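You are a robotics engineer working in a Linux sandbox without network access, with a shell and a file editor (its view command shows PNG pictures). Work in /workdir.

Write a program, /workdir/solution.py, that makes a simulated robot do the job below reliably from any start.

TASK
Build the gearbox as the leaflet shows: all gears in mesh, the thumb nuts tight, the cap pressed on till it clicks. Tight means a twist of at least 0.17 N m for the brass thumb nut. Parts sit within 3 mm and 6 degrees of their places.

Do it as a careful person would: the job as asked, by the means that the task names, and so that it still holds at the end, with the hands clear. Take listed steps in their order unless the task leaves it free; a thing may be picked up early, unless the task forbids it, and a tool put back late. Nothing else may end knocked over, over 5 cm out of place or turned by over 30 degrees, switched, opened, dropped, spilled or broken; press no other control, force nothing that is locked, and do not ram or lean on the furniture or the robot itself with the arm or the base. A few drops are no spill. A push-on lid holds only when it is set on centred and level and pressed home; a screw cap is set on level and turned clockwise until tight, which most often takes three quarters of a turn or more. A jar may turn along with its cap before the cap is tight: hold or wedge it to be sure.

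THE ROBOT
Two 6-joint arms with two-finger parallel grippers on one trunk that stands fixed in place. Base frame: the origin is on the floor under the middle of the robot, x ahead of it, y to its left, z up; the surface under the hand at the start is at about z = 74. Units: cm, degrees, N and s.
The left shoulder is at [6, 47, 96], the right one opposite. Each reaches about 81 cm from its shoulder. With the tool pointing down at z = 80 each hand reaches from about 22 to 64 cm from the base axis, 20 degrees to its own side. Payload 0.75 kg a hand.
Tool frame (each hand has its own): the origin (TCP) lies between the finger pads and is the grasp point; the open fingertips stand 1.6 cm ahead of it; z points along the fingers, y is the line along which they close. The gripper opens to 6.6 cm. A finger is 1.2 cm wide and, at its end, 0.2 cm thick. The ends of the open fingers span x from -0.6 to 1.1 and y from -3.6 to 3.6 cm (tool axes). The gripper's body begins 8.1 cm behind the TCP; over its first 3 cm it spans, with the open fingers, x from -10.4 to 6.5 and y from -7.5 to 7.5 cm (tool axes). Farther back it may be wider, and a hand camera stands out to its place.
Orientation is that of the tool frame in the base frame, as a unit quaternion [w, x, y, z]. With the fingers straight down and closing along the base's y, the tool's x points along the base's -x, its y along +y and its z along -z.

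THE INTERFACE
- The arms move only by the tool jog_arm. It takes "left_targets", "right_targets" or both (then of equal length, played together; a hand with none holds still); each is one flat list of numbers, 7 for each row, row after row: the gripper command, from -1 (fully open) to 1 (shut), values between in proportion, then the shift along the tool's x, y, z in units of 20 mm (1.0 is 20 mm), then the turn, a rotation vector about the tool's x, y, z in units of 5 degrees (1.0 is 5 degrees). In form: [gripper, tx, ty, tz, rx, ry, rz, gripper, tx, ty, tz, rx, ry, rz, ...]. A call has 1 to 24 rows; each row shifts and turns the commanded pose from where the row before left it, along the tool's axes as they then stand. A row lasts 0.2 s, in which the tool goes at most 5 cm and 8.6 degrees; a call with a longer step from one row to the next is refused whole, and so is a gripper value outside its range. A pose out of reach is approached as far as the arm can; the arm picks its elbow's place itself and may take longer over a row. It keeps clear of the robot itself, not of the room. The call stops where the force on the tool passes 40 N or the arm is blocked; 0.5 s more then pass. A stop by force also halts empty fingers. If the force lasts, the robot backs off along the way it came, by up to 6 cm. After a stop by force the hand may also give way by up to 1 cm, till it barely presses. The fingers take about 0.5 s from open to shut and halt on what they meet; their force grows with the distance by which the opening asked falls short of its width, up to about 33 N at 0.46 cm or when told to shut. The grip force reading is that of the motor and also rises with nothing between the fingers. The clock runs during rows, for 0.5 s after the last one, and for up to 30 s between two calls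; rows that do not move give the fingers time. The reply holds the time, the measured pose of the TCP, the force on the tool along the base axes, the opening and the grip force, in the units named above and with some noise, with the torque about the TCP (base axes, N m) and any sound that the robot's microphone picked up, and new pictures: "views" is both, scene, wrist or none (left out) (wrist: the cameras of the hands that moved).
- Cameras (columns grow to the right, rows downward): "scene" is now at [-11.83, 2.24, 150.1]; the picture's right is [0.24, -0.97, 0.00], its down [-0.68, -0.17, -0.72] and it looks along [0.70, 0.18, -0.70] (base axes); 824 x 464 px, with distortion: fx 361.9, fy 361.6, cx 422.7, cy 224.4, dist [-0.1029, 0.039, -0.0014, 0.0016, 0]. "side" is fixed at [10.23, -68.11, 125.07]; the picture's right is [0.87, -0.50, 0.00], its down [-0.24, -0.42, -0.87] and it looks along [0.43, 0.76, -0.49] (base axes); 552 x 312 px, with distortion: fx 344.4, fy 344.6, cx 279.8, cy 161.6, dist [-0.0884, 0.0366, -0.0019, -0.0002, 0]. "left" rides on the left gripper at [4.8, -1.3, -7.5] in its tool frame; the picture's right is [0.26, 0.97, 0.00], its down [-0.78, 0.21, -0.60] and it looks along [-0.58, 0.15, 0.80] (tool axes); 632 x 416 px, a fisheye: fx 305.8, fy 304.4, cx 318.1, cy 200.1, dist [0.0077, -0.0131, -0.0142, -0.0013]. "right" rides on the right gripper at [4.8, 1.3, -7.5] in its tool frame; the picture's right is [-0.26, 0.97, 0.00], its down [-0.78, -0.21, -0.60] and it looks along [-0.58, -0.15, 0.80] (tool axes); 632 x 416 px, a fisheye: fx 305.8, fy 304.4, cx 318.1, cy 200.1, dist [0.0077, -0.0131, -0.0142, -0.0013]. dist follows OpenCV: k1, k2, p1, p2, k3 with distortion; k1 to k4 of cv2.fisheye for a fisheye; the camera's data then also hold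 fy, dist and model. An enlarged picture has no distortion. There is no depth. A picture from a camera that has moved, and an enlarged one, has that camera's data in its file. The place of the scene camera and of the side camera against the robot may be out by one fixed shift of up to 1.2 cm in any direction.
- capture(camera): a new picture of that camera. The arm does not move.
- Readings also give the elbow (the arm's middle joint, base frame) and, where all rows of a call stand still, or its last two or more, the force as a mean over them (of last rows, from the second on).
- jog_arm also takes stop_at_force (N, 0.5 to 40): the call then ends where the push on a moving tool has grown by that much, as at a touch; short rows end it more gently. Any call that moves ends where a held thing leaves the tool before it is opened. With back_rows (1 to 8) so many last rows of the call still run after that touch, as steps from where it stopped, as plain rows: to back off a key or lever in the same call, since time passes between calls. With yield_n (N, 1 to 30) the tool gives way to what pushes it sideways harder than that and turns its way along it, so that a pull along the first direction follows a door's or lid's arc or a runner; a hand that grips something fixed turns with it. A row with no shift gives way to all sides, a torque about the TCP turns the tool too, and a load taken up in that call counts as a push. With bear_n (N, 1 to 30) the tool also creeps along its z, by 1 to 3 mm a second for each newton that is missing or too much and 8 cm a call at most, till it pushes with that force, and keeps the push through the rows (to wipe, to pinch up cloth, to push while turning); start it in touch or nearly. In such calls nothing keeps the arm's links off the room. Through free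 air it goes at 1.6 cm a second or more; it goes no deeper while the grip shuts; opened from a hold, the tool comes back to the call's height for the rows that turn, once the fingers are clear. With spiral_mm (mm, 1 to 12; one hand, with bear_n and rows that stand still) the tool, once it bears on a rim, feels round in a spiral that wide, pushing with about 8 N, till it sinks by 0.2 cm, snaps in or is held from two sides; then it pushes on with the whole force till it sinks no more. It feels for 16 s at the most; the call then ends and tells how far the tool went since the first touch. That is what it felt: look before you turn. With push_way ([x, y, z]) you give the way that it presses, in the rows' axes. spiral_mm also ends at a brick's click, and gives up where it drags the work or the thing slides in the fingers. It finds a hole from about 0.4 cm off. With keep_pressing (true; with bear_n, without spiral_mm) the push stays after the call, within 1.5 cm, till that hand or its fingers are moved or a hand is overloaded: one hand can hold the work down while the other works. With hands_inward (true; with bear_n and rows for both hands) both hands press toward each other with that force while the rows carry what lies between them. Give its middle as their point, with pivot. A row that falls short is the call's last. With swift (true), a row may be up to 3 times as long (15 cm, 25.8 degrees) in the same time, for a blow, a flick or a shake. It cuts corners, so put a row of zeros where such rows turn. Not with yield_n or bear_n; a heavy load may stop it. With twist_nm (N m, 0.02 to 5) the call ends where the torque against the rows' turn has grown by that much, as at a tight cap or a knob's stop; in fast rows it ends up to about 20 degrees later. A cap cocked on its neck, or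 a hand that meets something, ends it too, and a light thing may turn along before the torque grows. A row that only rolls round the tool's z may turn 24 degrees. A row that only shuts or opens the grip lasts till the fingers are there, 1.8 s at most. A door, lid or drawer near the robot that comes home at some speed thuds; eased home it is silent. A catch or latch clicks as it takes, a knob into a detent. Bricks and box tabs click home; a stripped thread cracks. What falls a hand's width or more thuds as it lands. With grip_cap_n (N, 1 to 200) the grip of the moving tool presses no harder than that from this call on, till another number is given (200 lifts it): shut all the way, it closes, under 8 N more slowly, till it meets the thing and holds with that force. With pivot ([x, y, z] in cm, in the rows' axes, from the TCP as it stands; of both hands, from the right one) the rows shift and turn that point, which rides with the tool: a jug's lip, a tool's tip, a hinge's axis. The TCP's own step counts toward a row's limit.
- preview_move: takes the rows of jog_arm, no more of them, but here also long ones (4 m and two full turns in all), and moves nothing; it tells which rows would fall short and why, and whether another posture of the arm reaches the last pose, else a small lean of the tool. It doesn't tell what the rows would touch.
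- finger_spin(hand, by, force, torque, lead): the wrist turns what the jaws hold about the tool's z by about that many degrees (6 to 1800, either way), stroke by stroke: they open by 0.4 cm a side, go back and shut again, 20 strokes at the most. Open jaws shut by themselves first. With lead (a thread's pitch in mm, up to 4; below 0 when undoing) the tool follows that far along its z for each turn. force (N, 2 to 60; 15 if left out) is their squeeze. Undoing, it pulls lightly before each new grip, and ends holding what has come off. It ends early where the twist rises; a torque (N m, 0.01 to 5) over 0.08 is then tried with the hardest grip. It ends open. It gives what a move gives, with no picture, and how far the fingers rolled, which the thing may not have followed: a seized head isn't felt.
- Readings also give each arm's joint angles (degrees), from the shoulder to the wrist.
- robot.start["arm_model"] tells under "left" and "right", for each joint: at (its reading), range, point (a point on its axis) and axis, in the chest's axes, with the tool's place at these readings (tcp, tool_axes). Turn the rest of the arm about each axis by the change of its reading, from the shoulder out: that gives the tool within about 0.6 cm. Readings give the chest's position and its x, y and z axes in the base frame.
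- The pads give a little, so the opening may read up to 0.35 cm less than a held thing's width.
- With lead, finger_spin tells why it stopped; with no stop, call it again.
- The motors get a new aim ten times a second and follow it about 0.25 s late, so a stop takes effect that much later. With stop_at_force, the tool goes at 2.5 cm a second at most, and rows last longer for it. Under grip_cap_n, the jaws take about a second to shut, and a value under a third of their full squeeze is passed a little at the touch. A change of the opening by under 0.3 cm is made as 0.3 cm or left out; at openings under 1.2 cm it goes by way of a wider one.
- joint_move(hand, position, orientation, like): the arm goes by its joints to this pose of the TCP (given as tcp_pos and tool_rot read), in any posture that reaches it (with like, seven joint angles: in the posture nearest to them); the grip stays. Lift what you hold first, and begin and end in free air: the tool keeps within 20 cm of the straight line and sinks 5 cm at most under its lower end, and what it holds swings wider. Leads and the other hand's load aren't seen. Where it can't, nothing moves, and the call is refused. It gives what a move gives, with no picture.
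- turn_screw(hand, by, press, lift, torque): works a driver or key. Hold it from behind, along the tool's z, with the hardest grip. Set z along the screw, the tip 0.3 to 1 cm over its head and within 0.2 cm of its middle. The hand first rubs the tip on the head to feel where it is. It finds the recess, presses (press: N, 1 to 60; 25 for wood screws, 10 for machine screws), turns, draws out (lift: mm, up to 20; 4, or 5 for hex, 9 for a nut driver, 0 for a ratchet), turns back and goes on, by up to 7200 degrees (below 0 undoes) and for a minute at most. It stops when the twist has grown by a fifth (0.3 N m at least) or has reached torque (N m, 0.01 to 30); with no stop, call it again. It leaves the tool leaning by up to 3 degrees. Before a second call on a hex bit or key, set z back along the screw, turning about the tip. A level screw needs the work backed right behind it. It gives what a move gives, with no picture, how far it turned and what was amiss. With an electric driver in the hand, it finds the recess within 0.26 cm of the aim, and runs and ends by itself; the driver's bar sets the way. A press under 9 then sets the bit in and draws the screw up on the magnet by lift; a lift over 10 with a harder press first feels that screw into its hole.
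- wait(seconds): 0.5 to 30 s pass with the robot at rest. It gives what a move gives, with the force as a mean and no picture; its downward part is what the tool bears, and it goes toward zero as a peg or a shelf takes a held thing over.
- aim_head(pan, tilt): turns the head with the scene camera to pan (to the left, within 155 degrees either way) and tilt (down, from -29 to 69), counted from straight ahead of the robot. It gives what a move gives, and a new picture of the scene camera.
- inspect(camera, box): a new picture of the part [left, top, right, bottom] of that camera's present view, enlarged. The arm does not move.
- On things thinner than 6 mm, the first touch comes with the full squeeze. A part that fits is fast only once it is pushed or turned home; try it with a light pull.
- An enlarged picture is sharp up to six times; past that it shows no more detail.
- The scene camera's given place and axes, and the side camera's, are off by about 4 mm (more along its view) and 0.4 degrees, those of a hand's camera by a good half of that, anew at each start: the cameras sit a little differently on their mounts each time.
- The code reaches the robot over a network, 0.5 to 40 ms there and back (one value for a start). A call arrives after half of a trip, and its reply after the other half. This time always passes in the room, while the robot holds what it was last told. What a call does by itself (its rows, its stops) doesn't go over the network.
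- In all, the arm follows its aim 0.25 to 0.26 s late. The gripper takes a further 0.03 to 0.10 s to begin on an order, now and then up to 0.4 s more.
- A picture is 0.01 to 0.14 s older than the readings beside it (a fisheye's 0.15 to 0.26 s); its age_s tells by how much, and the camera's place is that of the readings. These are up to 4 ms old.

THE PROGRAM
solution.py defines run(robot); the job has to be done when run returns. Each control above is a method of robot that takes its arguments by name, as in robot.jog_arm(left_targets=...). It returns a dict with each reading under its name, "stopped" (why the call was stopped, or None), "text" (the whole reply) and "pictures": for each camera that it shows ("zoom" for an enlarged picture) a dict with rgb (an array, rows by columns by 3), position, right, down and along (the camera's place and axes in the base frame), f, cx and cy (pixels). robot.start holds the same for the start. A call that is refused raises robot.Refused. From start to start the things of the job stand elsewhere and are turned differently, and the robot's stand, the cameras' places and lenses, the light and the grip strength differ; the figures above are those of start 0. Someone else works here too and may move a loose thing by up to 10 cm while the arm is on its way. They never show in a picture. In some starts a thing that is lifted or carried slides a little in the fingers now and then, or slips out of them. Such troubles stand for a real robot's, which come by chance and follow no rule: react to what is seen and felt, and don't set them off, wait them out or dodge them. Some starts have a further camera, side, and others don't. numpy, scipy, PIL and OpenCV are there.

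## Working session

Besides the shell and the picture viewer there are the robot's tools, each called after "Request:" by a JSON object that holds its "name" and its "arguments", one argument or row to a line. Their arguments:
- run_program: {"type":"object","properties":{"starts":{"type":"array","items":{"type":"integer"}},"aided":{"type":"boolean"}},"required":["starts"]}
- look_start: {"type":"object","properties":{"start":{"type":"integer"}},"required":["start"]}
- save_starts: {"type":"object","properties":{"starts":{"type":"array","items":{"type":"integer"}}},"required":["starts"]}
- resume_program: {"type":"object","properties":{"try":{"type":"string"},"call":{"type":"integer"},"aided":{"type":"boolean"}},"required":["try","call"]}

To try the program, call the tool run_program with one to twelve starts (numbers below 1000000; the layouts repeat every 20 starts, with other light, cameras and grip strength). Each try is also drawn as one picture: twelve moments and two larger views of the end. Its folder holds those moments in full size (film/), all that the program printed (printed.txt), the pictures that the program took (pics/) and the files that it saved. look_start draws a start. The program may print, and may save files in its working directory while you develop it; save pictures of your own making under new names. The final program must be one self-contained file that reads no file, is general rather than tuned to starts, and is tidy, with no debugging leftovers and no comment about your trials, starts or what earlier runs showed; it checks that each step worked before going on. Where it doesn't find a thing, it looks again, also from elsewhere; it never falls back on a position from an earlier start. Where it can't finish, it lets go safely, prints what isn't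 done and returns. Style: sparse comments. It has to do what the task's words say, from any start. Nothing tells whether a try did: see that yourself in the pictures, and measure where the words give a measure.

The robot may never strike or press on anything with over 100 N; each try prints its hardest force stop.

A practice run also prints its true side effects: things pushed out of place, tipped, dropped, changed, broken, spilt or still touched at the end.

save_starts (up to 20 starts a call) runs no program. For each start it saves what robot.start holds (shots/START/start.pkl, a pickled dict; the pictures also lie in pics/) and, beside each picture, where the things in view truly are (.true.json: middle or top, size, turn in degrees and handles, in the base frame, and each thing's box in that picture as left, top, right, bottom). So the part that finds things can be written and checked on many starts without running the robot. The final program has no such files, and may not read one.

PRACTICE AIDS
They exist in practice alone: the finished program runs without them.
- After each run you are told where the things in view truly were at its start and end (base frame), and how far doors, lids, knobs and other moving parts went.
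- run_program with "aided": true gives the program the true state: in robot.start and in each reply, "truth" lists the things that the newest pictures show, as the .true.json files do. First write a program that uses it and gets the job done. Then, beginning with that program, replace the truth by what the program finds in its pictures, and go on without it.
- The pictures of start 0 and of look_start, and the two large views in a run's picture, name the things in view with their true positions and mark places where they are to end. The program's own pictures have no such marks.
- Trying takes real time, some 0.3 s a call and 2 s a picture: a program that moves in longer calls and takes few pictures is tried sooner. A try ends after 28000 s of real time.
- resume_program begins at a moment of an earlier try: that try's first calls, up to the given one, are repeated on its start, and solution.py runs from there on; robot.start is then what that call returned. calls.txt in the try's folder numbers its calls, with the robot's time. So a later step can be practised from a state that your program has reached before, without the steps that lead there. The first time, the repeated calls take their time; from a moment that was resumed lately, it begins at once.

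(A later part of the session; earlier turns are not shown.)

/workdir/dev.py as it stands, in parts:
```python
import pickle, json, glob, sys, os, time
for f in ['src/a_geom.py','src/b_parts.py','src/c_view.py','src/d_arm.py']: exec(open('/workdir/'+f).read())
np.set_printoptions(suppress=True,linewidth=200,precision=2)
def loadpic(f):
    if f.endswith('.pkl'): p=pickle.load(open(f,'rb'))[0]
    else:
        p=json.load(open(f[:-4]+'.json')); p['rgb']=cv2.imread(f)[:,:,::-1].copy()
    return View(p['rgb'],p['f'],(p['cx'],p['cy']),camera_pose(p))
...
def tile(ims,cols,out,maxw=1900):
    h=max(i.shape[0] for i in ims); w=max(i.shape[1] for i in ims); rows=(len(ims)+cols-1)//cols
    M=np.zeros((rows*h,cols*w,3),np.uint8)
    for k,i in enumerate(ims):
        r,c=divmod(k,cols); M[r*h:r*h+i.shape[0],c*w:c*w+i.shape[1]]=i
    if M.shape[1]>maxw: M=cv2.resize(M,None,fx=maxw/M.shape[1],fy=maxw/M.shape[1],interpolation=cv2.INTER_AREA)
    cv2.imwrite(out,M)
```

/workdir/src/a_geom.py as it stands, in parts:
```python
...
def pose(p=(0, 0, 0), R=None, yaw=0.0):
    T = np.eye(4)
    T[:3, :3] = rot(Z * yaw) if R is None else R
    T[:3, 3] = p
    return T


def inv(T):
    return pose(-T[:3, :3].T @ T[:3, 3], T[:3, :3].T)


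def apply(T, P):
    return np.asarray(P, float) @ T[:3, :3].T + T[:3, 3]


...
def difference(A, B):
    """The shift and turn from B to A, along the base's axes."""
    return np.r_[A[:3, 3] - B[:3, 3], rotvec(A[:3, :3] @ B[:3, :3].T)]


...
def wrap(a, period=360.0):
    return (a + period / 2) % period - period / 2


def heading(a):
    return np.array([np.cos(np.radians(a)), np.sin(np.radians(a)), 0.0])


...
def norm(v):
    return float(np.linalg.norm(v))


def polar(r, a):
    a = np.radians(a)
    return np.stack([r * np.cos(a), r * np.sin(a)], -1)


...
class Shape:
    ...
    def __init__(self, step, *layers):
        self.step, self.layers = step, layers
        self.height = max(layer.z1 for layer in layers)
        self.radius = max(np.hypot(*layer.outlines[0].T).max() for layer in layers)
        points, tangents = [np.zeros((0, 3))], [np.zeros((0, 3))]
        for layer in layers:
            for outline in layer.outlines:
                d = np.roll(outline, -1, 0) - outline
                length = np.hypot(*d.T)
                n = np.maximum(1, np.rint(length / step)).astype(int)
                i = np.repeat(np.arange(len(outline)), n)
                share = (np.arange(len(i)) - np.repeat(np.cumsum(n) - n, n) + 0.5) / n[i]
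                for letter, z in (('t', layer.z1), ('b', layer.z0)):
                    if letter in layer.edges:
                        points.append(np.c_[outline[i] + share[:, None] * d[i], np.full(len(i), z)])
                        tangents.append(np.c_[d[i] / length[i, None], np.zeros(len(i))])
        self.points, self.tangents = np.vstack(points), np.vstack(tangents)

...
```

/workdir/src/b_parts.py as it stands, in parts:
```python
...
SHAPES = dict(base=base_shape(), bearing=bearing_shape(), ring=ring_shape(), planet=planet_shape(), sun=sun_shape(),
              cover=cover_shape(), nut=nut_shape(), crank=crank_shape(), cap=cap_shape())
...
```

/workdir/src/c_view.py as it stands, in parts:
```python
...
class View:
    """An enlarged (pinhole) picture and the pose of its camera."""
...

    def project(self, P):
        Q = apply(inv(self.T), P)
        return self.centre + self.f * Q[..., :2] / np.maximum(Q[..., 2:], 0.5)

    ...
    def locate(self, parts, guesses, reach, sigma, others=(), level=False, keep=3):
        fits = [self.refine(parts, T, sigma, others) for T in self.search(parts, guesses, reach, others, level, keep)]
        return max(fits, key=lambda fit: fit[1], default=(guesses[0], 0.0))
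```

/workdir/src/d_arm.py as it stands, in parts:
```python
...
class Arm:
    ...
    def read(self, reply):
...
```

View /workdir/v/pan6.png

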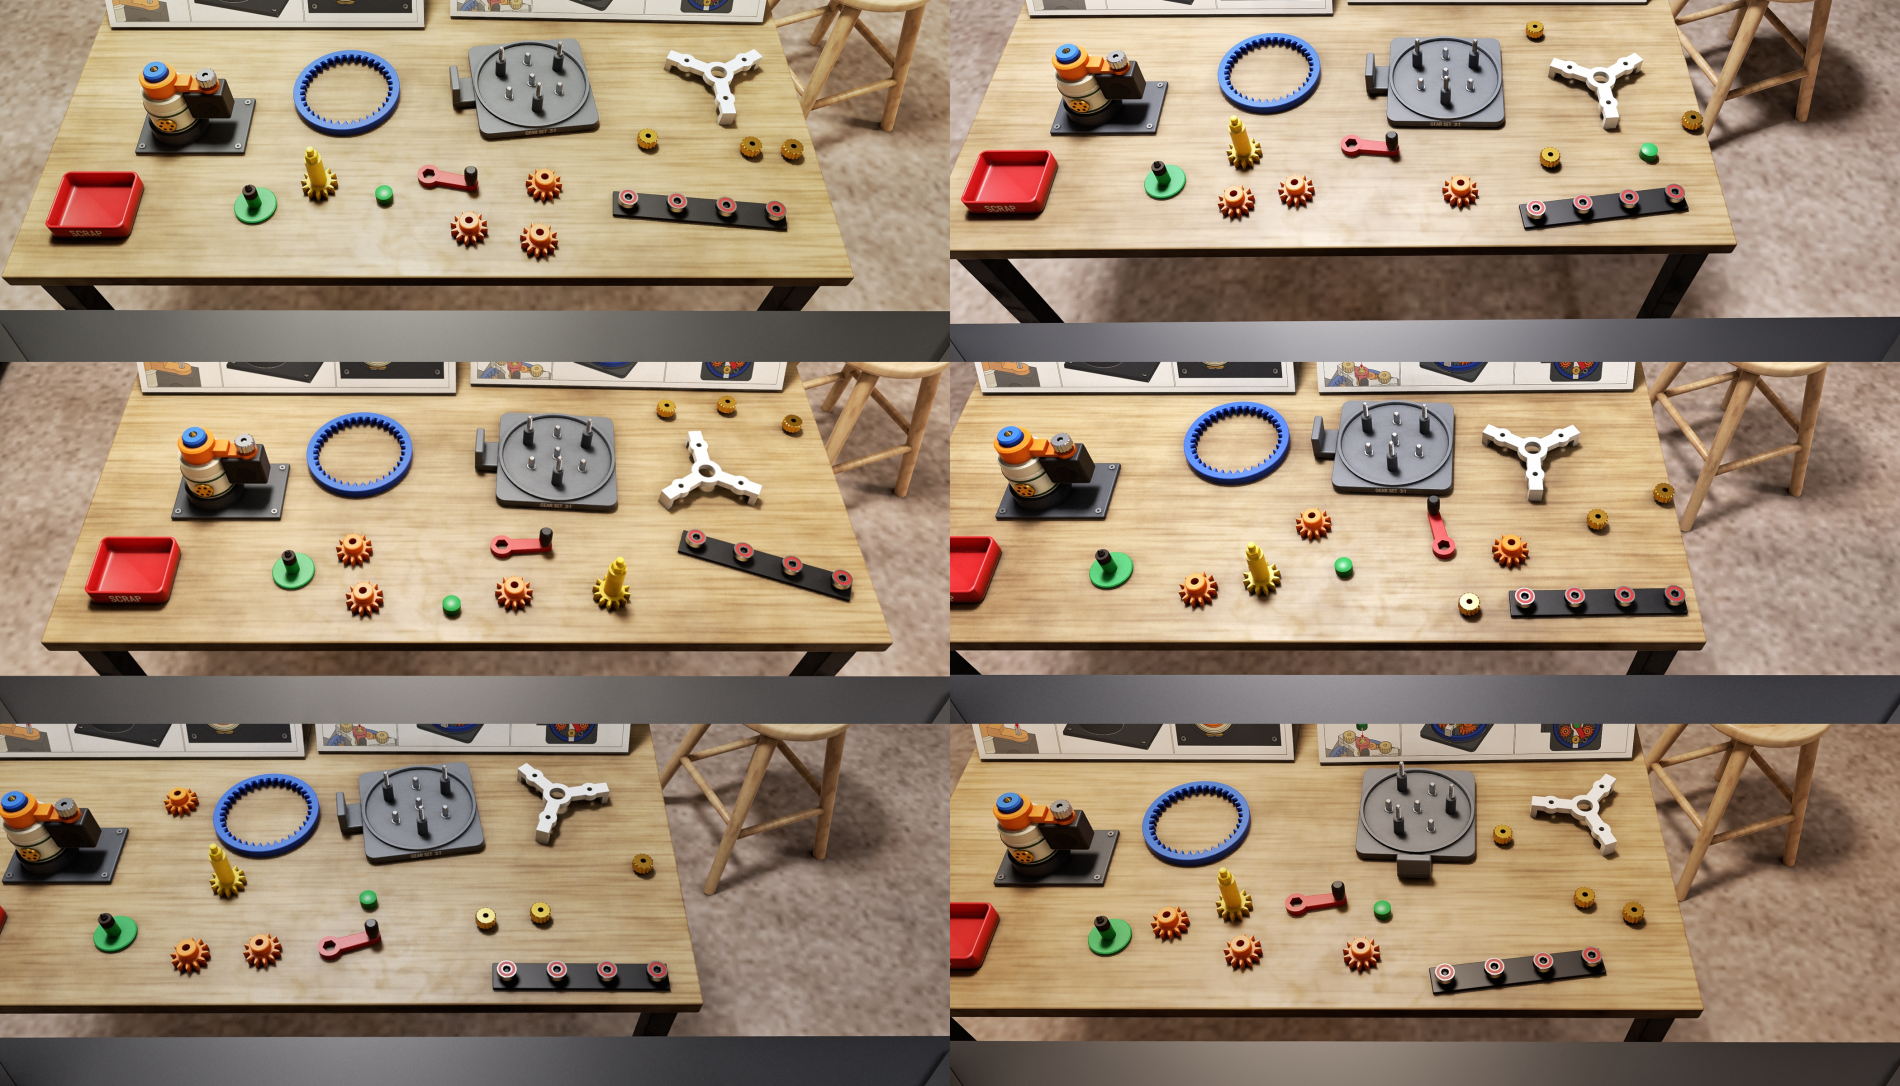

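```bash
cd /workdir; cat > t10.py <<'E'
exec(open('dev.py').read())
p,e=pickle.load(open('data/101/scene.pkl','rb'))
for t in e['truth'][:3]+e['truth'][9:12]: print(t)
print(len(e['truth']), e['start'].keys())
print(e['start']['arm_model']['left']['range'])
E
python3 t10.py; cat t3.py | head -60
```

```text
{'name': 'gearbox base', 'centre': [52.4, -5.0, 76.9], 'size': [17.4, 14.6, 5.8], 'yaw': -83.0, 'tilt': 0, 'foot_top_z': [74.0, 79.8]}
{'name': 'skate bearing', 'centre': [35.1, -16.4, 75.5], 'size': [2.2, 2.2, 0.7], 'yaw': -96.0, 'tilt': 0, 'foot_top_z': [75.2, 75.9]}
{'name': 'skate bearing', 'centre': [34.6, -21.8, 75.5], 'size': [2.2, 2.2, 0.7], 'yaw': -96.0, 'tilt': 0, 'foot_top_z': [75.2, 75.9]}
{'name': 'sun gear', 'centre': [37.8, 18.5, 77.6], 'size': [4.1, 4.1, 7.2], 'yaw': -90.0, 'tilt': 0, 'foot_top_z': [74.0, 81.2]}
{'name': 'three-armed cover', 'centre': [52.2, -29.7, 75.1], 'size': [12.2, 10.6, 2.2], 'yaw': -89.0, 'tilt': 0, 'foot_top_z': [74.0, 76.2]}
{'name': 'hand crank', 'centre': [38.4, 3.8, 75.7], 'size': [7.1, 2.6, 3.3], 'yaw': -103.0, 'tilt': 0, 'foot_top_z': [74.0, 77.3]}
16 dict_keys(['stopped', 'text', 't', 'left_tcp_pos', 'left_tool_rot', 'left_contact_force', 'left_wrist_torque', 'left_finger_gap', 'left_finger_force', 'left_joint angles', 'left_elbow', 'right_tcp_pos', 'right_tool_rot', 'right_contact_force', 'right_wrist_torque', 'right_finger_gap', 'right_finger_force', 'right_joint angles', 'right_elbow', 'chest position', 'chest axes', 'head pan, tilt', 'truth', 'pictures', 'arm_model'])
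[[-175.0, 175.0], [-104.0, 70.0], [0.0, 0.0], [2.0, 178.0], [-175.0, 175.0], [-105.0, 126.0], [-175.0, 175.0]]
from dev import *
from kin import Kin
from scipy.optimize import least_squares
S=base(NS(**G['base'])); I=np.eye(4); out={}
for run in ('005_start0','005_start3'):
  truth,am=pickle.load(open(f'runs/{run}/truth.pkl','rb')); b=truth[0]
  T0=pose(np.r_[b['centre'][:2],74]+1.4*heading(b['yaw']),yaw=b['yaw'])
  for side in ('left','right'):
    E=None; ims=[]
    for k in [0,1,2,17,3,4,5,6,7,8,9,10,11,12,13,14,15,16]:
        f=f'runs/{run}/{side}{k:02d}.pkl'; v=loadpic(f); darkmask(v); _,_,p,R,q,cp,cR=pickle.load(open(f,'rb'))
        t=time.time()
        ax=v.T[:3,3]-T0[:3,3]; ax/=norm(ax); a=np.cross(ax,v.T[:3,0]); a/=norm(a); c=np.cross(ax,a)
        def about(w,T,pt): return pose(pt)@pose(R=rot(w))@pose(-pt)@T
        if E is None: gs=[about(ax*r+a*s+c*u,T0,p) for r in np.arange(-12,13,3) for s in (-5,0,5) for u in (-5,0,5)]
        else: gs=[about(E+ax*r,T0,p) for r in (-4,-2,0,2,4)]
        gs=[pose((v.T[:3,3]-g[:3,3])*d)@g for g in gs for d in (-.04,0,.04)]
        cands=v.search([(S,I)],gs,1.5,keep=8)
        fits=[]
        for T in cands:
            T,s=v.refine([(S,I)],T,[1,1,1,5,5,5],reaches=(14,12,9,9,6,4,3,2)); fits.append((s,T))
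        s,T=max(fits,key=lambda x:x[0])
        if s>.5: E=rotvec(T@inv(T0))
        C=T0@inv(T)@v.T
        tool=C@inv(v.T)@pose(p,R)
        print(run,side,k,'%.2f'%s,'dp',tool[:3,3]-p,'dr',rotvec(tool[:3,:3]@R.T),q,'%.1fs'%(time.time()-t))
        out[run,side,k]=(s,C,v.T,q,p,R,T,cp,cR)
pickle.dump(out,open('v/cal.pkl','wb'))
```

```bash
cd /workdir; cat >> dev.py <<'E'
KIND={'gearbox base':'base','skate bearing':'bearing','ring gear':'ring','planet gear':'planet','sun gear':'sun','three-armed cover':'cover','hand crank':'crank','brass thumb nut':'nut','shaft cap':'cap'}
def true_pose(t):
    k=KIND[t['name']]; p=np.r_[t['centre'][:2],t['foot_top_z'][0]]
    if k=='base': p=p+1.4*heading(t['yaw'])
    if k=='crank': p=p-2.25*heading(t['yaw'])
    if k=='cover': p=p-0.5*heading(t['yaw'])
    return k,pose(p,yaw=t['yaw'])
I4=np.eye(4)
E
cat > t10.py <<'E'
exec(open('dev.py').read())
H={k:[] for k in KIND.values()}; tab=[]
for s in range(100,120):
    v=loadpic(f'data/{s}/scene.pkl'); e=pickle.load(open(f'data/{s}/scene.pkl','rb'))[1]
    tr=[true_pose(t) for t in e['truth']]
    t0=time.time()
    T,sup=v.locate([(SHAPES['base'],I4)],[tr[0][1]],2.5,[1,1,1,.4,.4,3])
    d=difference(T,tr[0][1]); v.T=tr[0][1]@inv(T)@v.T
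    hsv=cv2.cvtColor(cv2.GaussianBlur(v.rgb,(0,0),1.5),cv2.COLOR_RGB2HSV_FULL)
    out=[]
    for k,W in tr:
        P=SHAPES[k].points; 
        m=np.zeros(v.rgb.shape[:2],np.uint8)
        for L in SHAPES[k].layers:
            mm=np.zeros_like(m)
            cv2.fillPoly(mm,[np.int32(v.project(apply(W,np.c_[o,np.full(len(o),L.z1)]))) for o in L.outlines],1); m|=mm
        m=cv2.erode(m,np.ones((3,3),np.uint8))
        H[k].append(np.percentile(np.c_[wrap(hsv[m>0][:,0]*360/256-60)+60,hsv[m>0][:,1:]],[15,50,85],axis=0).T.ravel())
    c=hsv[250:550,600:1500].reshape(-1,3); tab.append(np.percentile(np.c_[c[:,0]*360/256,c[:,1:]],[15,50,85],axis=0).T.ravel())
    print(s,'%.2f'%sup,d,'%.1fs'%(time.time()-t0),tab[-1].round())
for k in H: print(k,np.min(H[k],0).round(),np.max(H[k],0).round(),sep='\n   ')
E
python3 t10.py
```

```text
Traceback (most recent call last):
  File "/workdir/t10.py", line 18, in <module>
    H[k].append(np.percentile(np.c_[wrap(hsv[m>0][:,0]*360/256-60)+60,hsv[m>0][:,1:]],[15,50,85],axis=0).T.ravel())
                                         ~~~~~~~~~~~~~^~~~
OverflowError: Python integer 360 out of bounds for uint8
```

```bash
cd /workdir; sed -i 's/cv2.COLOR_RGB2HSV_FULL)/cv2.COLOR_RGB2HSV_FULL).astype(float)/' t10.py; python3 t10.py
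```

```text
100 0.77 [-0.61  0.44 -0.05  0.07  0.05  0.18] 0.4s [ 37.  39.  42.  40.  58.  92. 139. 191. 199.]
101 0.77 [ 0.01 -0.75  1.38 -0.01 -0.22 -0.41] 0.4s [ 38.  41.  42.  46.  63.  95. 163. 209. 217.]
102 0.78 [0.66 0.43 0.08 0.08 0.06 0.45] 0.3s [ 27.  31.  39.  43.  62.  95. 139. 193. 206.]
103 0.77 [ 1.09 -0.11  1.16  0.1  -0.14 -0.69] 0.3s [ 34.  38.  39.  68.  87. 118. 139. 206. 217.]
104 0.76 [-0.4   0.21 -0.01  0.    0.03  0.18] 0.3s [ 31.  34.  37.  35.  51.  85. 161. 225. 238.]
105 0.77 [ 0.06  0.02  0.09 -0.   -0.02  0.  ] 0.3s [ 34.  37. 215.  22.  68.  98. 144. 182. 197.]
106 0.76 [ 0.5  -0.23  0.69 -0.   -0.16 -0.48] 0.4s [ 28.  31.  32.  91. 106. 129. 169. 222. 232.]
107 0.76 [-0.26  0.06  0.82  0.07 -0.08  0.25] 0.3s [ 31.  37.  38.  59.  75. 103. 157. 219. 228.]
108 0.76 [ 0.19 -0.36  0.87  0.07 -0.11  0.44] 0.3s [ 30.  39.  41.  68.  92. 142. 102. 207. 218.]
109 0.78 [-0.45  0.4  -0.46 -0.    0.13 -0.57] 0.3s [ 32.  35.  45.  34.  67.  88. 174. 210. 222.]
110 0.80 [-0.32  0.03  1.19 -0.07 -0.07 -0.45] 0.3s [ 32.  35.  38.  51.  70. 100. 174. 222. 234.]
111 0.77 [ 0.31 -1.43 -0.45 -0.03  0.07 -0.38] 0.3s [ 34.  39.  41.  39.  60. 115. 129. 214. 225.]
112 0.80 [ 0.15  0.64 -0.18  0.11  0.07 -0.33] 0.4s [ 32.  38.  39.  58.  77. 107. 147. 210. 221.]
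113 0.75 [-0.06  0.55  0.58 -0.03  0.03 -0.16] 0.4s [ 34.  37.  38.  49.  71.  97. 162. 185. 198.]
114 0.77 [ 0.17 -0.19  0.93  0.06 -0.06 -0.17] 0.3s [ 37.  39.  41.  43.  64. 101. 138. 212. 226.]
115 0.80 [ 0.52 -0.52  0.89 -0.04 -0.16 -0.26] 0.3s [ 34.  38.  39.  51.  67.  93. 167. 197. 205.]
116 0.79 [-0.15  0.69  0.29  0.1  -0.02 -0.07] 0.3s [ 28.  31.  35.  41.  59.  90. 132. 192. 205.]
117 0.74 [ 0.3  -0.45  0.79  0.06 -0.12  0.32] 0.3s [ 30.  37.  38.  63.  81. 115. 152. 210. 219.]
118 0.72 [-0.4   0.17  0.45  0.08  0.09 -0.12] 0.4s [ 28.  35.  37.  70.  91. 120. 147. 196. 207.]
119 0.76 [-0.63 -0.75  0.81  0.01 -0.13 -0.2 ] 0.3s [ 35.  41.  44.  52.  74. 114. 107. 171. 183.]
base
   [-120.  -90.   21.    2.    2.    7.   68.  120.  128.]
   [225. 232. 236.  48.  50.  56. 122. 177. 185.]
bearing
   [ -8.  -6.  -4.  11.  40.  70.  44. 138. 161.]
   [  8.  10.  31. 118. 171. 198. 221. 232. 235.]
ring
   [214. 217. 221.  78. 104. 122. 117. 189. 195.]
   [224. 226. 229. 142. 159. 179. 204. 247. 253.]
planet
   [ 11.  20.  25.  50. 104. 238.  77. 172. 208.]
   [ 18.  30.  39. 172. 203. 249. 174. 229. 253.]
sun
   [ 32.  35.  42.  97. 216. 244.  89. 117. 187.]
   [ 41.  44.  52. 173. 238. 249. 145. 179. 241.]
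cover
   [  0.  28.  32.   1.  76.  95.  57. 159. 213.]
   [ 35.  41. 218.  36. 134. 151. 142. 218. 254.]
crank
   [ -6.  -4.   8.  59.  64. 182.  28. 179. 197.]
   [  6.   8.  27. 136. 157. 224.  52. 231. 253.]
nut
   [ 28.  32.  32.   1.   6.  73. 112. 126. 152.]
   [ 44.  58. 120. 210. 224. 228. 202. 250. 254.]
cap
   [104. 121. 125.  64. 118. 145. 159. 172. 186.]
   [136. 141. 143. 103. 151. 174. 203. 217. 232.]
```

```bash
cd /workdir; cat > t10.py <<'E'
exec(open('dev.py').read())
ims=[]
for s in range(100,120):
    v=loadpic(f'data/{s}/scene.pkl'); e=pickle.load(open(f'data/{s}/scene.pkl','rb'))[1]
    tr=[true_pose(t) for t in e['truth']]
    T,sup=v.locate([(SHAPES['base'],I4)],[tr[0][1]],2.5,[1,1,1,.4,.4,3])
    v.T=tr[0][1]@inv(T)@v.T
    for k,W in tr:
        if k in('nut',):
            u,w=np.int32(v.project(W[:3,3]+Z*.8)); ims.append(v.rgb[max(w-45,0):w+45,u-45:u+45,::-1])
tile(ims,12,'v/nuts.png',1900)
E
python3 t10.py
```

```text
(no output)
```

View /workdir/v/nuts.png

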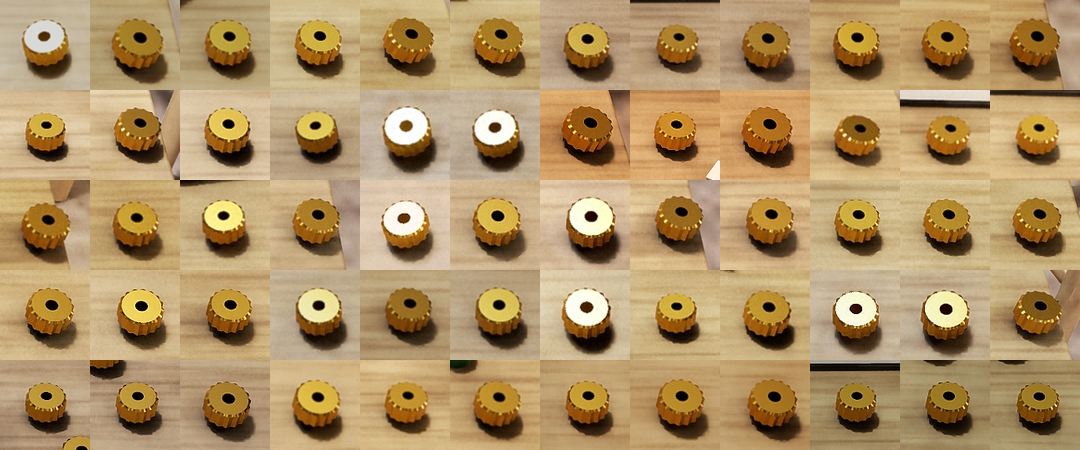

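```bash
cd /workdir; python3 - <<'E'
s=open('src/c_view.py').read()
s=s.replace('''    def project(self, P):
''','''    def crop(self, point, radius):
        uv, half = self.project(point), radius * self.f / norm(point - self.T[:3, 3]) + 20
        lo = np.clip(uv - half, 0, self.size - 16).astype(int)
        hi = np.clip(uv + half, lo + 16, self.size).astype(int)
        return View(self.rgb[lo[1]:hi[1], lo[0]:hi[0]], self.f, self.centre - lo, self.T)

    def project(self, P):
''')
open('src/c_view.py','w').write(s)
E
cat > src/e_table.py <<'E'


class Chart:
    """A picture redrawn as seen from straight above."""
    CELL, CORNER, SIZE = 0.25, np.array([12.0, -65.0]), (280, 520)
    # hue, its tolerance, least and most saturation, least and most brightness against the table
    TINTS = dict(base=(0, 180, 0, 0.22, 0.3, 0.92), ring=(222, 22, 0.25, 1, 0.3, 9), cover=(0, 180, 0, 0.14, 0.85, 9),
                 sun=(44, 14, 0.62, 1, 0.3, 9), planet=(19, 12, 0.4, 1, 0.3, 9), crank=(0, 14, 0.22, 1, 0.5, 9),
                 bearing=(0, 16, 0.2, 1, 0.4, 9), cap=(130, 40, 0.2, 1, 0.3, 9), nut=(39, 16, 0.68, 1, 0.3, 9))

    def __init__(self, view, table):
        self.view, self.table = view, table
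        self.cells = np.moveaxis(np.indices(self.SIZE), 0, -1) * self.CELL + self.CORNER
        self.smooth = cv2.GaussianBlur(view.rgb, (0, 0), 1.5)
        self.wood = np.median(self.colours(0)[100:180, 180:340].reshape(-1, 3), 0)

    def colours(self, height):
        uv = self.view.project(np.dstack([self.cells, np.full(self.SIZE, self.table + height)]))
        return cv2.remap(self.smooth, np.float32(uv), None, cv2.INTER_LINEAR)

    def disc(self, radius):
        n = int(radius / self.CELL + 1)
        return np.float32(np.hypot(*np.indices((2 * n + 1, 2 * n + 1)) - n) * self.CELL <= radius)

    def candidates(self, kind, foot, count):
        """Middles of the patches that have the part's colour and size, the likeliest first."""
        shape, (hue, tolerance, pale, vivid, dark, bright) = SHAPES[kind], self.TINTS[kind]
        radius = 3.7 if kind == 'crank' else min(shape.radius, 7.5) + 0.1
        balanced = np.float32(self.colours(foot + min(shape.height, 1.2)) / self.wood * (1, 0.89, 0.71))
        h, s, v = cv2.split(cv2.cvtColor(balanced, cv2.COLOR_RGB2HSV))
        mask = np.float32((np.abs(wrap(h - hue)) <= tolerance) & (s >= pale) & (s <= vivid) & (v > dark) & (v < bright))
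        inner, outer = (cv2.filter2D(mask, -1, self.disc(r)) for r in (radius, radius + 1))
        score = cv2.GaussianBlur(inner - (outer - inner) * radius / 2, (0, 0), 1.5) / self.disc(radius).sum()
        peaks = (score == cv2.dilate(score, np.uint8(self.disc(radius)))) & (score > 0.04)
        order = np.argsort(-score[peaks])[:count]
        return np.c_[self.cells[peaks][order], np.full(len(order), self.table + foot)]

    def find(self, kind, count, foot=0.0, taken=()):
        """Poses and supports of upright parts of one kind, the best first, away from the circles `taken`."""
        shape, period, fits = SHAPES[kind], PERIODS[kind], []
        for p in self.candidates(kind, foot, 2 * count + 4):
            if any(norm(p[:2] - centre[:2]) < radius for centre, radius in taken):
                continue
            middle = pose((-2.25 * (kind == 'crank'), 0, 0))
            guesses = [pose(p, yaw=a) @ middle for a in np.arange(0, max(period, 1), min(6, period / 4) or 1)]
            view = self.view.crop(p + Z * shape.height / 2, shape.radius + shape.height / 2 + 2.5)
            sigma = [1, 1, 1 if kind == 'base' else 0.01, 0.3, 0.3, 5 if period else 0.01]
            fits.append(view.locate([(shape, np.eye(4))], guesses, 2.2 if shape.radius > 2 else 1.2, sigma, level=True))
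        return sorted(fits, key=lambda fit: -fit[1])
E
python3 - <<'E'
s=open('/workdir/src/b_parts.py').read()
s=s.replace("PALM =","PERIODS = dict(base=360, bearing=0, ring=10, planet=30, sun=60, cover=120, nut=0, crank=360, cap=0)\nPALM =")
open('/workdir/src/b_parts.py','w').write(s)
s=open('/workdir/dev.py').read()
s=s.replace("['src/a_geom.py','src/b_parts.py','src/c_view.py','src/d_arm.py']","[f[9:] for f in sorted(glob.glob('/workdir/src/*.py'))]").replace("if k=='cover': p=p-0.5*heading(t['yaw'])","if k=='cover': return k,pose(p-1.3*heading(t['yaw']+90),yaw=t['yaw']+90)")
open('/workdir/dev.py','w').write(s)
E
cat > t10.py <<'E'
exec(open('dev.py').read())
N=dict(ring=1,cover=1,sun=1,crank=1,planet=3,bearing=4,cap=1,nut=3)
for s in range(100,120):
    v=loadpic(f'data/{s}/scene.pkl'); e=pickle.load(open(f'data/{s}/scene.pkl','rb'))[1]
    tr=[true_pose(t) for t in e['truth']]
    t0=time.time()
    f=Chart(v,74).find('base',1); T,sup=f[0]
    d=difference(T,tr[0][1]); v.T=tr[0][1]@inv(T)@v.T
    c=Chart(v,74); line=f"{s} base {sup:.2f}/{f[1][1] if len(f)>1 else 0:.2f} {norm(d[:3]):.1f} {d[5]:.1f}"
    taken=[(tr[0][1][:3,3],7.5)]
    for k,n in N.items():
        f=c.find(k,n,1.2*(k=='bearing'),taken)
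        err=max(min(norm(T[:2,3]-W[:2,3]) for kk,W in tr if kk==k) for T,_ in f[:n]) if len(f)>=n else 99
        line+=f" | {k[:3]} {f[min(n,len(f))-1][1] if f else 0:.2f}/{f[n][1] if len(f)>n else 0:.2f} {err:.1f}"
        taken+=[(T[:3,3],min(SHAPES[k].radius,2)) for T,_ in f[:n]]
    print(line,'%.0fs'%(time.time()-t0))
E
python3 t10.py
```

```text
100 base 0.28/0.21 45.6 -165.9 | rin 0.00/0.00 99.0 | cov 0.00/0.00 99.0 | sun 0.00/0.00 99.0 | cra 0.00/0.00 99.0 | pla 0.00/0.00 99.0 | bea 0.00/0.00 99.0 | cap 0.00/0.00 99.0 | nut 0.00/0.00 99.0 5s
101 base 0.23/0.16 2.4 172.8 | rin 0.43/0.20 43.5 | cov 0.62/0.26 49.9 | sun 0.66/0.29 54.6 | cra 0.62/0.36 33.5 | pla 0.61/0.26 35.7 | bea 0.72/0.41 52.0 | cap 0.79/0.34 44.5 | nut 0.52/0.42 49.8 7s
102 base 0.25/0.13 4.3 -59.5 | rin 0.72/0.21 16.5 | cov 0.82/0.00 23.0 | sun 0.68/0.26 19.2 | cra 0.80/0.44 16.0 | pla 0.63/0.32 15.0 | bea 0.74/0.70 32.3 | cap 0.79/0.33 22.8 | nut 0.53/0.45 30.7 7s
103 base 0.23/0.11 3.1 -54.7 | rin 0.18/0.18 44.8 | cov 0.74/0.28 22.2 | sun 0.70/0.37 17.4 | cra 0.68/0.44 15.7 | pla 0.63/0.29 20.8 | bea 0.77/0.77 26.5 | cap 0.87/0.34 15.2 | nut 0.44/0.42 31.5 7s
104 base 0.24/0.14 4.6 -59.7 | rin 0.78/0.19 19.2 | cov 0.84/0.00 26.2 | sun 0.72/0.28 24.9 | cra 0.81/0.34 15.0 | pla 0.64/0.33 20.2 | bea 0.68/0.45 36.1 | cap 0.85/0.30 31.2 | nut 0.61/0.45 20.3 6s
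105 base 0.24/0.12 4.1 -59.9 | rin 0.74/0.26 22.3 | cov 0.79/0.28 21.7 | sun 0.69/0.41 26.9 | cra 0.73/0.45 18.6 | pla 0.65/0.42 24.1 | bea 0.84/0.84 25.8 | cap 0.77/0.48 18.2 | nut 0.68/0.46 19.3 7s
106 base 0.24/0.15 2.9 178.8 | rin 0.58/0.21 37.8 | cov 0.84/0.29 43.0 | sun 0.74/0.30 60.5 | cra 0.78/0.53 34.5 | pla 0.70/0.25 34.1 | bea 0.71/0.64 58.5 | cap 0.86/0.32 36.7 | nut 0.59/0.55 44.5 7s
107 base 0.22/0.15 3.4 169.8 | rin 0.18/0.18 66.8 | cov 0.69/0.27 39.3 | sun 0.66/0.28 39.3 | cra 0.67/0.37 26.9 | pla 0.58/0.30 46.7 | bea 0.63/0.53 56.8 | cap 0.82/0.33 46.3 | nut 0.50/0.43 52.4 7s
108 base 0.23/0.15 3.2 -177.6 | rin 0.21/0.21 73.7 | cov 0.69/0.00 38.9 | sun 0.62/0.55 48.4 | cra 0.66/0.41 36.6 | pla 0.58/0.42 45.8 | bea 0.63/0.63 51.3 | cap 0.86/0.36 34.4 | nut 0.48/0.43 41.2 7s
109 base 0.78/0.31 0.8 -0.6 | rin 0.79/0.28 0.1 | cov 0.84/0.27 2.7 | sun 0.73/0.44 0.2 | cra 0.80/0.46 0.2 | pla 0.69/0.43 0.1 | bea 0.72/0.54 0.2 | cap 0.88/0.54 0.1 | nut 0.52/0.50 0.2 7s
110 base 0.24/0.14 3.5 -52.3 | rin 0.43/0.19 14.9 | cov 0.61/0.28 21.2 | sun 0.62/0.35 21.8 | cra 0.67/0.46 17.9 | pla 0.59/0.32 22.2 | bea 0.71/0.50 37.7 | cap 0.82/0.35 18.4 | nut 0.52/0.41 33.3 8s
111 base 0.22/0.16 1.5 -175.8 | rin 0.85/0.19 43.3 | cov 0.78/0.00 39.1 | sun 0.74/0.29 26.5 | cra 0.76/0.38 29.3 | pla 0.65/0.27 45.0 | bea 0.69/0.43 62.0 | cap 0.85/0.33 40.8 | nut 0.59/0.53 50.8 7s
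112 base 0.23/0.16 2.5 -92.3 | rin 0.78/0.00 40.8 | cov 0.82/0.00 32.5 | sun 0.75/0.41 32.5 | cra 0.75/0.48 31.4 | pla 0.71/0.45 24.5 | bea 0.72/0.48 47.7 | cap 0.89/0.30 39.2 | nut 0.61/0.33 27.5 7s
113 base 0.23/0.19 3.9 169.1 | rin 0.56/0.27 36.0 | cov 0.00/0.00 99.0 | sun 0.65/0.47 46.4 | cra 0.66/0.49 41.7 | pla 0.62/0.39 53.1 | bea 0.74/0.48 59.5 | cap 0.85/0.33 26.8 | nut 0.39/0.36 43.1 7s
114 base 0.24/0.15 3.7 -59.7 | rin 0.45/0.00 22.9 | cov 0.73/0.00 23.6 | sun 0.68/0.38 16.5 | cra 0.70/0.37 21.1 | pla 0.61/0.25 21.4 | bea 0.71/0.71 35.4 | cap 0.82/0.35 18.4 | nut 0.60/0.57 33.3 6s
115 base 0.26/0.14 2.6 172.5 | rin 0.46/0.20 36.5 | cov 0.72/0.29 35.3 | sun 0.73/0.39 38.3 | cra 0.74/0.58 58.8 | pla 0.68/0.34 38.7 | bea 0.69/0.42 55.0 | cap 0.84/0.31 44.0 | nut 0.64/0.41 38.1 7s
116 base 0.23/0.12 4.2 -52.2 | rin 0.61/0.21 15.1 | cov 0.86/0.21 22.6 | sun 0.73/0.30 25.8 | cra 0.78/0.39 15.2 | pla 0.70/0.23 15.2 | bea 0.76/0.42 29.1 | cap 0.85/0.31 18.0 | nut 0.58/0.46 15.6 6s
117 base 0.22/0.17 3.3 -59.6 | rin 0.47/0.18 17.1 | cov 0.71/0.23 27.0 | sun 0.65/0.28 27.4 | cra 0.74/0.33 15.1 | pla 0.58/0.21 21.9 | bea 0.72/0.72 33.0 | cap 0.82/0.30 18.0 | nut 0.54/0.38 17.8 6s
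118 base 0.72/0.11 0.6 -0.1 | rin 0.68/0.31 0.2 | cov 0.84/0.27 2.6 | sun 0.66/0.26 0.1 | cra 0.75/0.44 0.1 | pla 0.63/0.24 0.2 | bea 0.72/0.49 0.2 | cap 0.86/0.58 0.0 | nut 0.56/0.36 0.3 7s
119 base 0.24/0.10 3.5 -59.8 | rin 0.48/0.19 17.1 | cov 0.30/0.27 37.7 | sun 0.71/0.26 18.6 | cra 0.69/0.37 18.4 | pla 0.66/0.35 19.2 | bea 0.68/0.67 28.2 | cap 0.82/0.31 24.8 | nut 0.54/0.41 16.4 6s<string>:29: RuntimeWarning: divide by zero encountered in divide
<string>:29: RuntimeWarning: invalid value encountered in divide
```

```bash
cd /workdir; sed -i "s/pose(p-1.3\*heading(t\['yaw'\]+90),yaw=t\['yaw'\]+90)/pose(p-1.3*heading(t['yaw']-90),yaw=t['yaw']-90)/" dev.py; cat > t11.py <<'E'
exec(open('dev.py').read())
for s in range(100,120):
    v=loadpic(f'data/{s}/scene.pkl'); e=pickle.load(open(f'data/{s}/scene.pkl','rb'))[1]
    c=Chart(v,74); tr=[true_pose(t) for t in e['truth']]
    b=np.float32(c.colours(1.2)/c.wood*(1,.89,.71)); hsv=cv2.cvtColor(b,cv2.COLOR_RGB2HSV)
    m=np.hypot(*(c.cells-tr[0][1][:2,3]).transpose(2,0,1))<5.5
    print(s,c.wood,np.percentile(hsv[m],[10,50,90],axis=0).T.ravel(),c.candidates('base',0,3)[:,:2].ravel(),tr[0][1][:2,3])
E
python3 t11.py
```

```text
100 [185. 167. 141.] [41.75 50.26 54.44  0.08  0.09  0.14  0.36  0.82  0.85] [ 52.5    5.75  19.5   41.25  19.25 -38.75] [52.16  1.44]
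101 [203. 184. 152.] [42.19 53.38 55.96  0.05  0.06  0.11  0.4   0.77  0.82] [ 53.25  -3.75  20.    41.5   19.75 -41.5 ] [52.57 -6.39]
102 [183. 156. 138.] [147.2  163.54 185.83   0.05   0.06   0.07   0.38   0.79   0.85] [ 51.25   6.75  19.75  37.5   20.   -41.5 ] [50.5  2.5]
103 [199. 169. 129.] [ 53.45 164.76 186.63   0.01   0.02   0.03   0.4    0.78   0.83] [ 53.75   4.5   20.5   38.75  22.   -32.75] [51.75  0.9 ]
104 [219. 198. 175.] [45.14 60.87 70.46  0.04  0.06  0.08  0.24  0.76  0.8 ] [ 55.     1.    18.75 -25.75  19.5   41.25] [55.48 -2.8 ]
105 [174. 151. 128.] [162.34 174.18 188.74   0.04   0.05   0.08   0.3    0.82   0.88] [ 46.25   6.75  19.75  37.    17.25 -17.  ] [46.77  3.43]
106 [214. 167. 125.] [34.01 58.87 77.86  0.02  0.02  0.08  0.37  0.74  0.79] [ 53.    -6.25  20.    41.25  19.25 -29.5 ] [51.7 -9.6]
107 [210. 182. 150.] [ 73.21  97.38 109.07   0.03   0.03   0.05   0.33   0.74   0.78] [ 52.    -6.5   19.75 -41.25  19.    40.5 ] [ 51.3 -10.2]
108 [203. 176. 129.] [209.63 224.74 237.55   0.03   0.05   0.06   0.36   0.76   0.8 ] [ 58.25   4.25  22.75  42.75  19.75 -41.  ] [57.69  1.01]
109 [205. 180. 155.] [59.26 68.12 90.63  0.04  0.06  0.06  0.41  0.84  0.87] [ 46.75   6.25  19.75 -41.25  18.75  38.25] [47.69  5.73]
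110 [212. 180. 152.] [165.16 176.38 190.09   0.05   0.05   0.06   0.36   0.79   0.84] [ 54.25   7.75  33.5  -46.    19.25  38.25] [53.45  3.9 ]
111 [209. 191. 159.] [36.51 42.73 49.85  0.05  0.06  0.09  0.38  0.78  0.82] [ 56.5    1.5   20.    41.5   19.25 -36.75] [56.4 -0.7]
112 [203. 176. 139.] [156.31 186.76 206.32   0.02   0.03   0.05   0.32   0.73   0.77] [ 52.5   -2.5   19.75  41.5   33.5  -46.75] [52.65 -6.6 ]
113 [177. 153. 125.] [196.49 202.49 208.67   0.06   0.07   0.08   0.35   0.8    0.84] [ 53.25  10.75  56.25 -58.25  20.    41.5 ] [53.42  6.62]
114 [206. 183. 149.] [47.25 70.64 78.78  0.04  0.04  0.1   0.37  0.81  0.86] [ 51.5    4.5   19.25 -25.25  20.25  41.5 ] [50.5  1. ]
115 [189. 168. 142.] [151.01 174.4  196.43   0.02   0.03   0.04   0.4    0.72   0.77] [ 54.25  -5.75  21.25 -41.5   20.75  37.5 ] [53.39 -8.69]
116 [181. 155. 137.] [160.46 172.63 196.74   0.05   0.06   0.08   0.33   0.78   0.83] [ 53.75   5.25  34.25 -46.75  20.    41.25] [53.55  0.9 ]
117 [199. 168. 137.] [ 61.29  96.01 105.82   0.04   0.05   0.07   0.35   0.76   0.82] [ 51.5   -6.    19.75  41.    19.25 -40.75] [50.5 -9. ]
118 [191. 158. 121.] [ 34.3  109.97 161.04   0.01   0.01   0.05   0.29   0.76   0.81] [ 52.     1.    22.25 -32.    20.    41.25] [53.6   0.85]
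119 [165. 146. 116.] [160.96 185.01 194.58   0.04   0.05   0.07   0.27   0.74   0.79] [ 55.75  -1.    25.   -35.75  19.25 -21.  ] [55.5 -4. ]
```

```bash
cd /workdir; python3 - <<'E'
s=open('src/e_table.py').read()
a=s.index("    def disc("); b=s.index("    def find(")
s=s[:a]+'''    def candidates(self, kind, foot, count):
        """Middles of the patches that have the part's colour and size, the likeliest first."""
        shape, (hue, tolerance, pale, vivid, dark, bright) = SHAPES[kind], self.TINTS[kind]
        balanced = np.float32(self.colours(foot + min(shape.height, 1.2)) / self.wood * (1, 0.89, 0.71))
        h, s, v = cv2.split(cv2.cvtColor(balanced, cv2.COLOR_RGB2HSV))
        mask = np.float32((np.abs(wrap(h - hue)) <= tolerance) & (s >= pale) & (s <= vivid) & (v > dark) & (v < bright))
        n = int((1.3 * shape.radius + 1) / self.CELL)
        r = np.hypot(*np.indices((2 * n + 1, 2 * n + 1)) - n) / n
        score = cv2.GaussianBlur(cv2.filter2D(mask, -1, (1 - 2 * r ** 2) * (r < 1) / n ** 2), (0, 0), 1.5)
        peaks = (score == cv2.dilate(score, np.ones((n | 1, n | 1), np.uint8))) & (score > 0.02)
        order = np.argsort(-score[peaks])[:count]
        return np.c_[self.cells[peaks][order], np.full(len(order), self.table + foot)]

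'''+s[b:]
s=s.replace("""            middle = pose((-2.25 * (kind == 'crank'), 0, 0))
            guesses = [pose(p, yaw=a) @ middle for a in""","""            guesses = [pose(p, yaw=a) @ pose(-shape.middle) for a in""")
s=s.replace("self.wood = np.median(self.colours(0)[100:180, 180:340].reshape(-1, 3), 0)","self.wood = np.median(self.colours(0)[80:180, 180:380].reshape(-1, 3), 0)")
open('src/e_table.py','w').write(s)
s=open('src/a_geom.py').read()
s=s.replace("""        self.radius = max(np.hypot(*layer.outlines[0].T).max() for layer in layers)
""","""        middle, self.radius = cv2.minEnclosingCircle(np.float32(np.vstack([layer.outlines[0] for layer in layers])))
        self.middle = np.r_[middle, 0]
""")
open('src/a_geom.py','w').write(s)
E
python3 t10.py
```

```text
100 base 0.77/0.28 0.8 0.2 | rin 0.73/0.21 0.1 | cov 0.79/0.21 0.0 | sun 0.67/0.25 0.1 | cra 0.67/0.41 0.1 | pla 0.58/0.23 0.1 | bea 0.61/0.37 0.1 | cap 0.81/0.34 0.1 | nut 0.51/0.43 0.1 7s
101 base 0.76/0.14 1.5 -0.4 | rin 0.74/0.23 0.1 | cov 0.83/0.29 0.2 | sun 0.71/0.22 0.2 | cra 0.77/0.39 0.1 | pla 0.66/0.23 0.2 | bea 0.72/0.67 0.2 | cap 0.83/0.30 0.2 | nut 0.54/0.38 0.2 7s
102 base 0.78/0.08 0.8 0.4 | rin 0.74/0.19 0.2 | cov 0.82/0.26 0.1 | sun 0.69/0.22 0.1 | cra 0.80/0.45 0.0 | pla 0.63/0.26 0.2 | bea 0.70/0.40 0.1 | cap 0.78/0.30 0.2 | nut 0.53/0.45 0.1 7s
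103 base 0.76/0.19 1.6 -0.8 | rin 0.72/0.24 0.1 | cov 0.29/0.25 39.4 | sun 0.73/0.40 0.1 | cra 0.79/0.44 0.1 | pla 0.68/0.26 0.2 | bea 0.45/0.36 39.4 | cap 0.84/0.34 0.1 | nut 0.46/0.42 0.1 8s
104 base 0.76/0.17 0.5 0.2 | rin 0.78/0.17 0.1 | cov 0.84/0.20 0.2 | sun 0.72/0.26 0.0 | cra 0.81/0.33 0.1 | pla 0.64/0.24 0.2 | bea 0.31/0.30 59.6 | cap 0.85/0.35 0.2 | nut 0.61/0.44 0.3 7s
105 base 0.77/0.26 0.1 0.0 | rin 0.79/0.21 0.1 | cov 0.78/0.23 0.0 | sun 0.70/0.38 0.1 | cra 0.73/0.43 0.0 | pla 0.65/0.41 0.2 | bea 0.82/0.81 0.1 | cap 0.75/0.55 0.0 | nut 0.67/0.48 0.1 7s
106 base 0.76/0.21 0.9 -0.5 | rin 0.81/0.14 0.0 | cov 0.86/0.27 0.2 | sun 0.74/0.23 0.2 | cra 0.79/0.49 0.1 | pla 0.71/0.27 0.2 | bea 0.70/0.62 0.2 | cap 0.86/0.30 0.1 | nut 0.56/0.42 0.3 7s
107 base 0.76/0.10 0.8 0.2 | rin 0.72/0.22 0.2 | cov 0.81/0.27 0.1 | sun 0.69/0.29 0.0 | cra 0.80/0.46 0.1 | pla 0.62/0.25 0.1 | bea 0.61/0.42 0.2 | cap 0.84/0.33 0.1 | nut 0.51/0.40 0.2 7s
108 base 0.76/0.15 0.9 0.4 | rin 0.71/0.17 0.3 | cov 0.80/0.24 0.2 | sun 0.68/0.22 0.3 | cra 0.78/0.36 0.1 | pla 0.62/0.34 0.3 | bea 0.63/0.30 0.2 | cap 0.84/0.36 0.2 | nut 0.50/0.40 0.2 7s
109 base 0.78/0.11 0.8 -0.6 | rin 0.80/0.23 0.1 | cov 0.84/0.28 0.1 | sun 0.73/0.24 0.2 | cra 0.80/0.47 0.2 | pla 0.69/0.45 0.1 | bea 0.72/0.54 0.2 | cap 0.89/0.54 0.1 | nut 0.52/0.45 0.2 7s
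110 base 0.79/0.11 1.2 -0.5 | rin 0.75/0.23 0.2 | cov 0.79/0.26 0.2 | sun 0.69/0.38 0.2 | cra 0.75/0.45 0.1 | pla 0.65/0.26 0.2 | bea 0.72/0.47 0.4 | cap 0.87/0.33 0.1 | nut 0.53/0.42 0.4 7s
111 base 0.77/0.14 1.5 -0.4 | rin 0.83/0.22 0.1 | cov 0.85/0.25 0.2 | sun 0.74/0.28 0.1 | cra 0.80/0.38 0.0 | pla 0.66/0.24 0.1 | bea 0.69/0.30 0.2 | cap 0.87/0.29 0.2 | nut 0.53/0.46 0.2 7s
112 base 0.79/0.09 0.7 -0.4 | rin 0.76/0.23 0.1 | cov 0.83/0.28 0.2 | sun 0.75/0.29 0.2 | cra 0.76/0.48 0.2 | pla 0.71/0.27 0.2 | bea 0.78/0.77 0.3 | cap 0.88/0.33 0.2 | nut 0.60/0.39 0.2 7s
113 base 0.75/0.20 0.8 -0.1 | rin 0.75/0.21 0.1 | cov 0.26/0.26 36.9 | sun 0.69/0.35 0.1 | cra 0.75/0.39 0.1 | pla 0.65/0.23 0.1 | bea 0.74/0.46 0.3 | cap 0.84/0.34 0.0 | nut 0.48/0.40 0.2 7s
114 base 0.76/0.08 0.9 -0.2 | rin 0.72/0.20 0.1 | cov 0.84/0.25 0.0 | sun 0.72/0.40 0.1 | cra 0.77/0.35 0.1 | pla 0.65/0.24 0.1 | bea 0.70/0.40 0.1 | cap 0.82/0.34 0.0 | nut 0.41/0.34 54.0 7s
115 base 0.80/0.11 1.1 -0.3 | rin 0.79/0.18 0.1 | cov 0.83/0.28 0.1 | sun 0.76/0.41 0.1 | cra 0.79/0.37 0.2 | pla 0.72/0.24 0.2 | bea 0.71/0.71 0.1 | cap 0.85/0.26 0.1 | nut 0.67/0.38 0.1 7s
116 base 0.79/0.07 0.8 -0.1 | rin 0.76/0.25 0.1 | cov 0.86/0.27 0.1 | sun 0.74/0.32 0.1 | cra 0.80/0.48 0.1 | pla 0.71/0.24 0.1 | bea 0.74/0.43 0.1 | cap 0.85/0.35 0.1 | nut 0.60/0.41 0.1 7s
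117 base 0.74/0.19 0.9 0.3 | rin 0.73/0.26 0.1 | cov 0.77/0.24 0.1 | sun 0.67/0.28 0.1 | cra 0.77/0.37 0.0 | pla 0.60/0.22 0.1 | bea 0.64/0.29 0.1 | cap 0.79/0.33 0.1 | nut 0.56/0.37 0.1 6s
118 base 0.72/0.08 0.6 -0.1 | rin 0.68/0.23 0.2 | cov 0.84/0.27 0.1 | sun 0.66/0.23 0.1 | cra 0.75/0.45 0.1 | pla 0.63/0.25 0.2 | bea 0.44/0.21 37.4 | cap 0.86/0.58 0.0 | nut 0.56/0.36 0.3 7s
119 base 0.76/0.10 1.3 -0.2 | rin 0.79/0.17 0.0 | cov 0.86/0.28 0.0 | sun 0.75/0.26 0.0 | cra 0.80/0.37 0.0 | pla 0.69/0.22 0.1 | bea 0.69/0.28 0.1 | cap 0.84/0.32 0.0 | nut 0.57/0.40 0.1 7s
```

```bash
cd /workdir; cat > t11.py <<'E'
exec(open('dev.py').read())
ims=[]
for s in range(100,120):
    v=loadpic(f'data/{s}/scene.pkl'); e=pickle.load(open(f'data/{s}/scene.pkl','rb'))[1]
    tr=[true_pose(t) for t in e['truth']]
    T,sup=v.locate([(SHAPES['base'],I4)],[tr[0][1]],2.5,[1,1,1,.4,.4,3])
    v.T=tr[0][1]@inv(T)@v.T
    c=Chart(v,74)
    for k,W in tr:
        if k in('bearing',):
            u,w=np.int32(v.project(W[:3,3]+Z*.5)); ims.append(v.rgb[max(w-40,0):w+40,u-40:u+40,::-1])
        if k=='cover':
            b=np.float32(c.colours(2.2)/c.wood*(1,.89,.71)); hsv=cv2.cvtColor(b,cv2.COLOR_RGB2HSV)
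            P=apply(W,np.c_[polar(np.repeat([2,3,5.5],3),np.tile([0,120,240],3)),np.zeros(9)]); i=np.int32((P[:,:2]-c.CORNER)/c.CELL+.5)
            print(s,np.median(hsv[i[:,0],i[:,1]],0),end='; ')
tile(ims,16,'v/nuts.png',1900)
E
python3 t11.py
```

```text
100 [46.9   0.08  1.13]; 101 [38.05  0.03  1.16]; 102 [63.13  0.1   1.25]; 103 [196.31   0.04   1.27]; 104 [48.41  0.12  1.14]; 105 [82.96  0.06  1.32]; 106 [184.73   0.05   1.22]; 107 [114.96   0.02   1.21]; 108 [223.32   0.05   1.27]; 109 [46.84  0.11  1.2 ]; 110 [92.36  0.05  1.19]; 111 [34.33  0.05  1.15]; 112 [72.63  0.02  1.23]; 113 [88.25  0.04  1.27]; 114 [54.78  0.07  1.19]; 115 [62.19  0.03  1.26]; 116 [64.58  0.1   1.25]; 117 [89.08  0.01  1.21]; 118 [171.07   0.02   1.22]; 119 [195.96   0.01   1.25]; 
```

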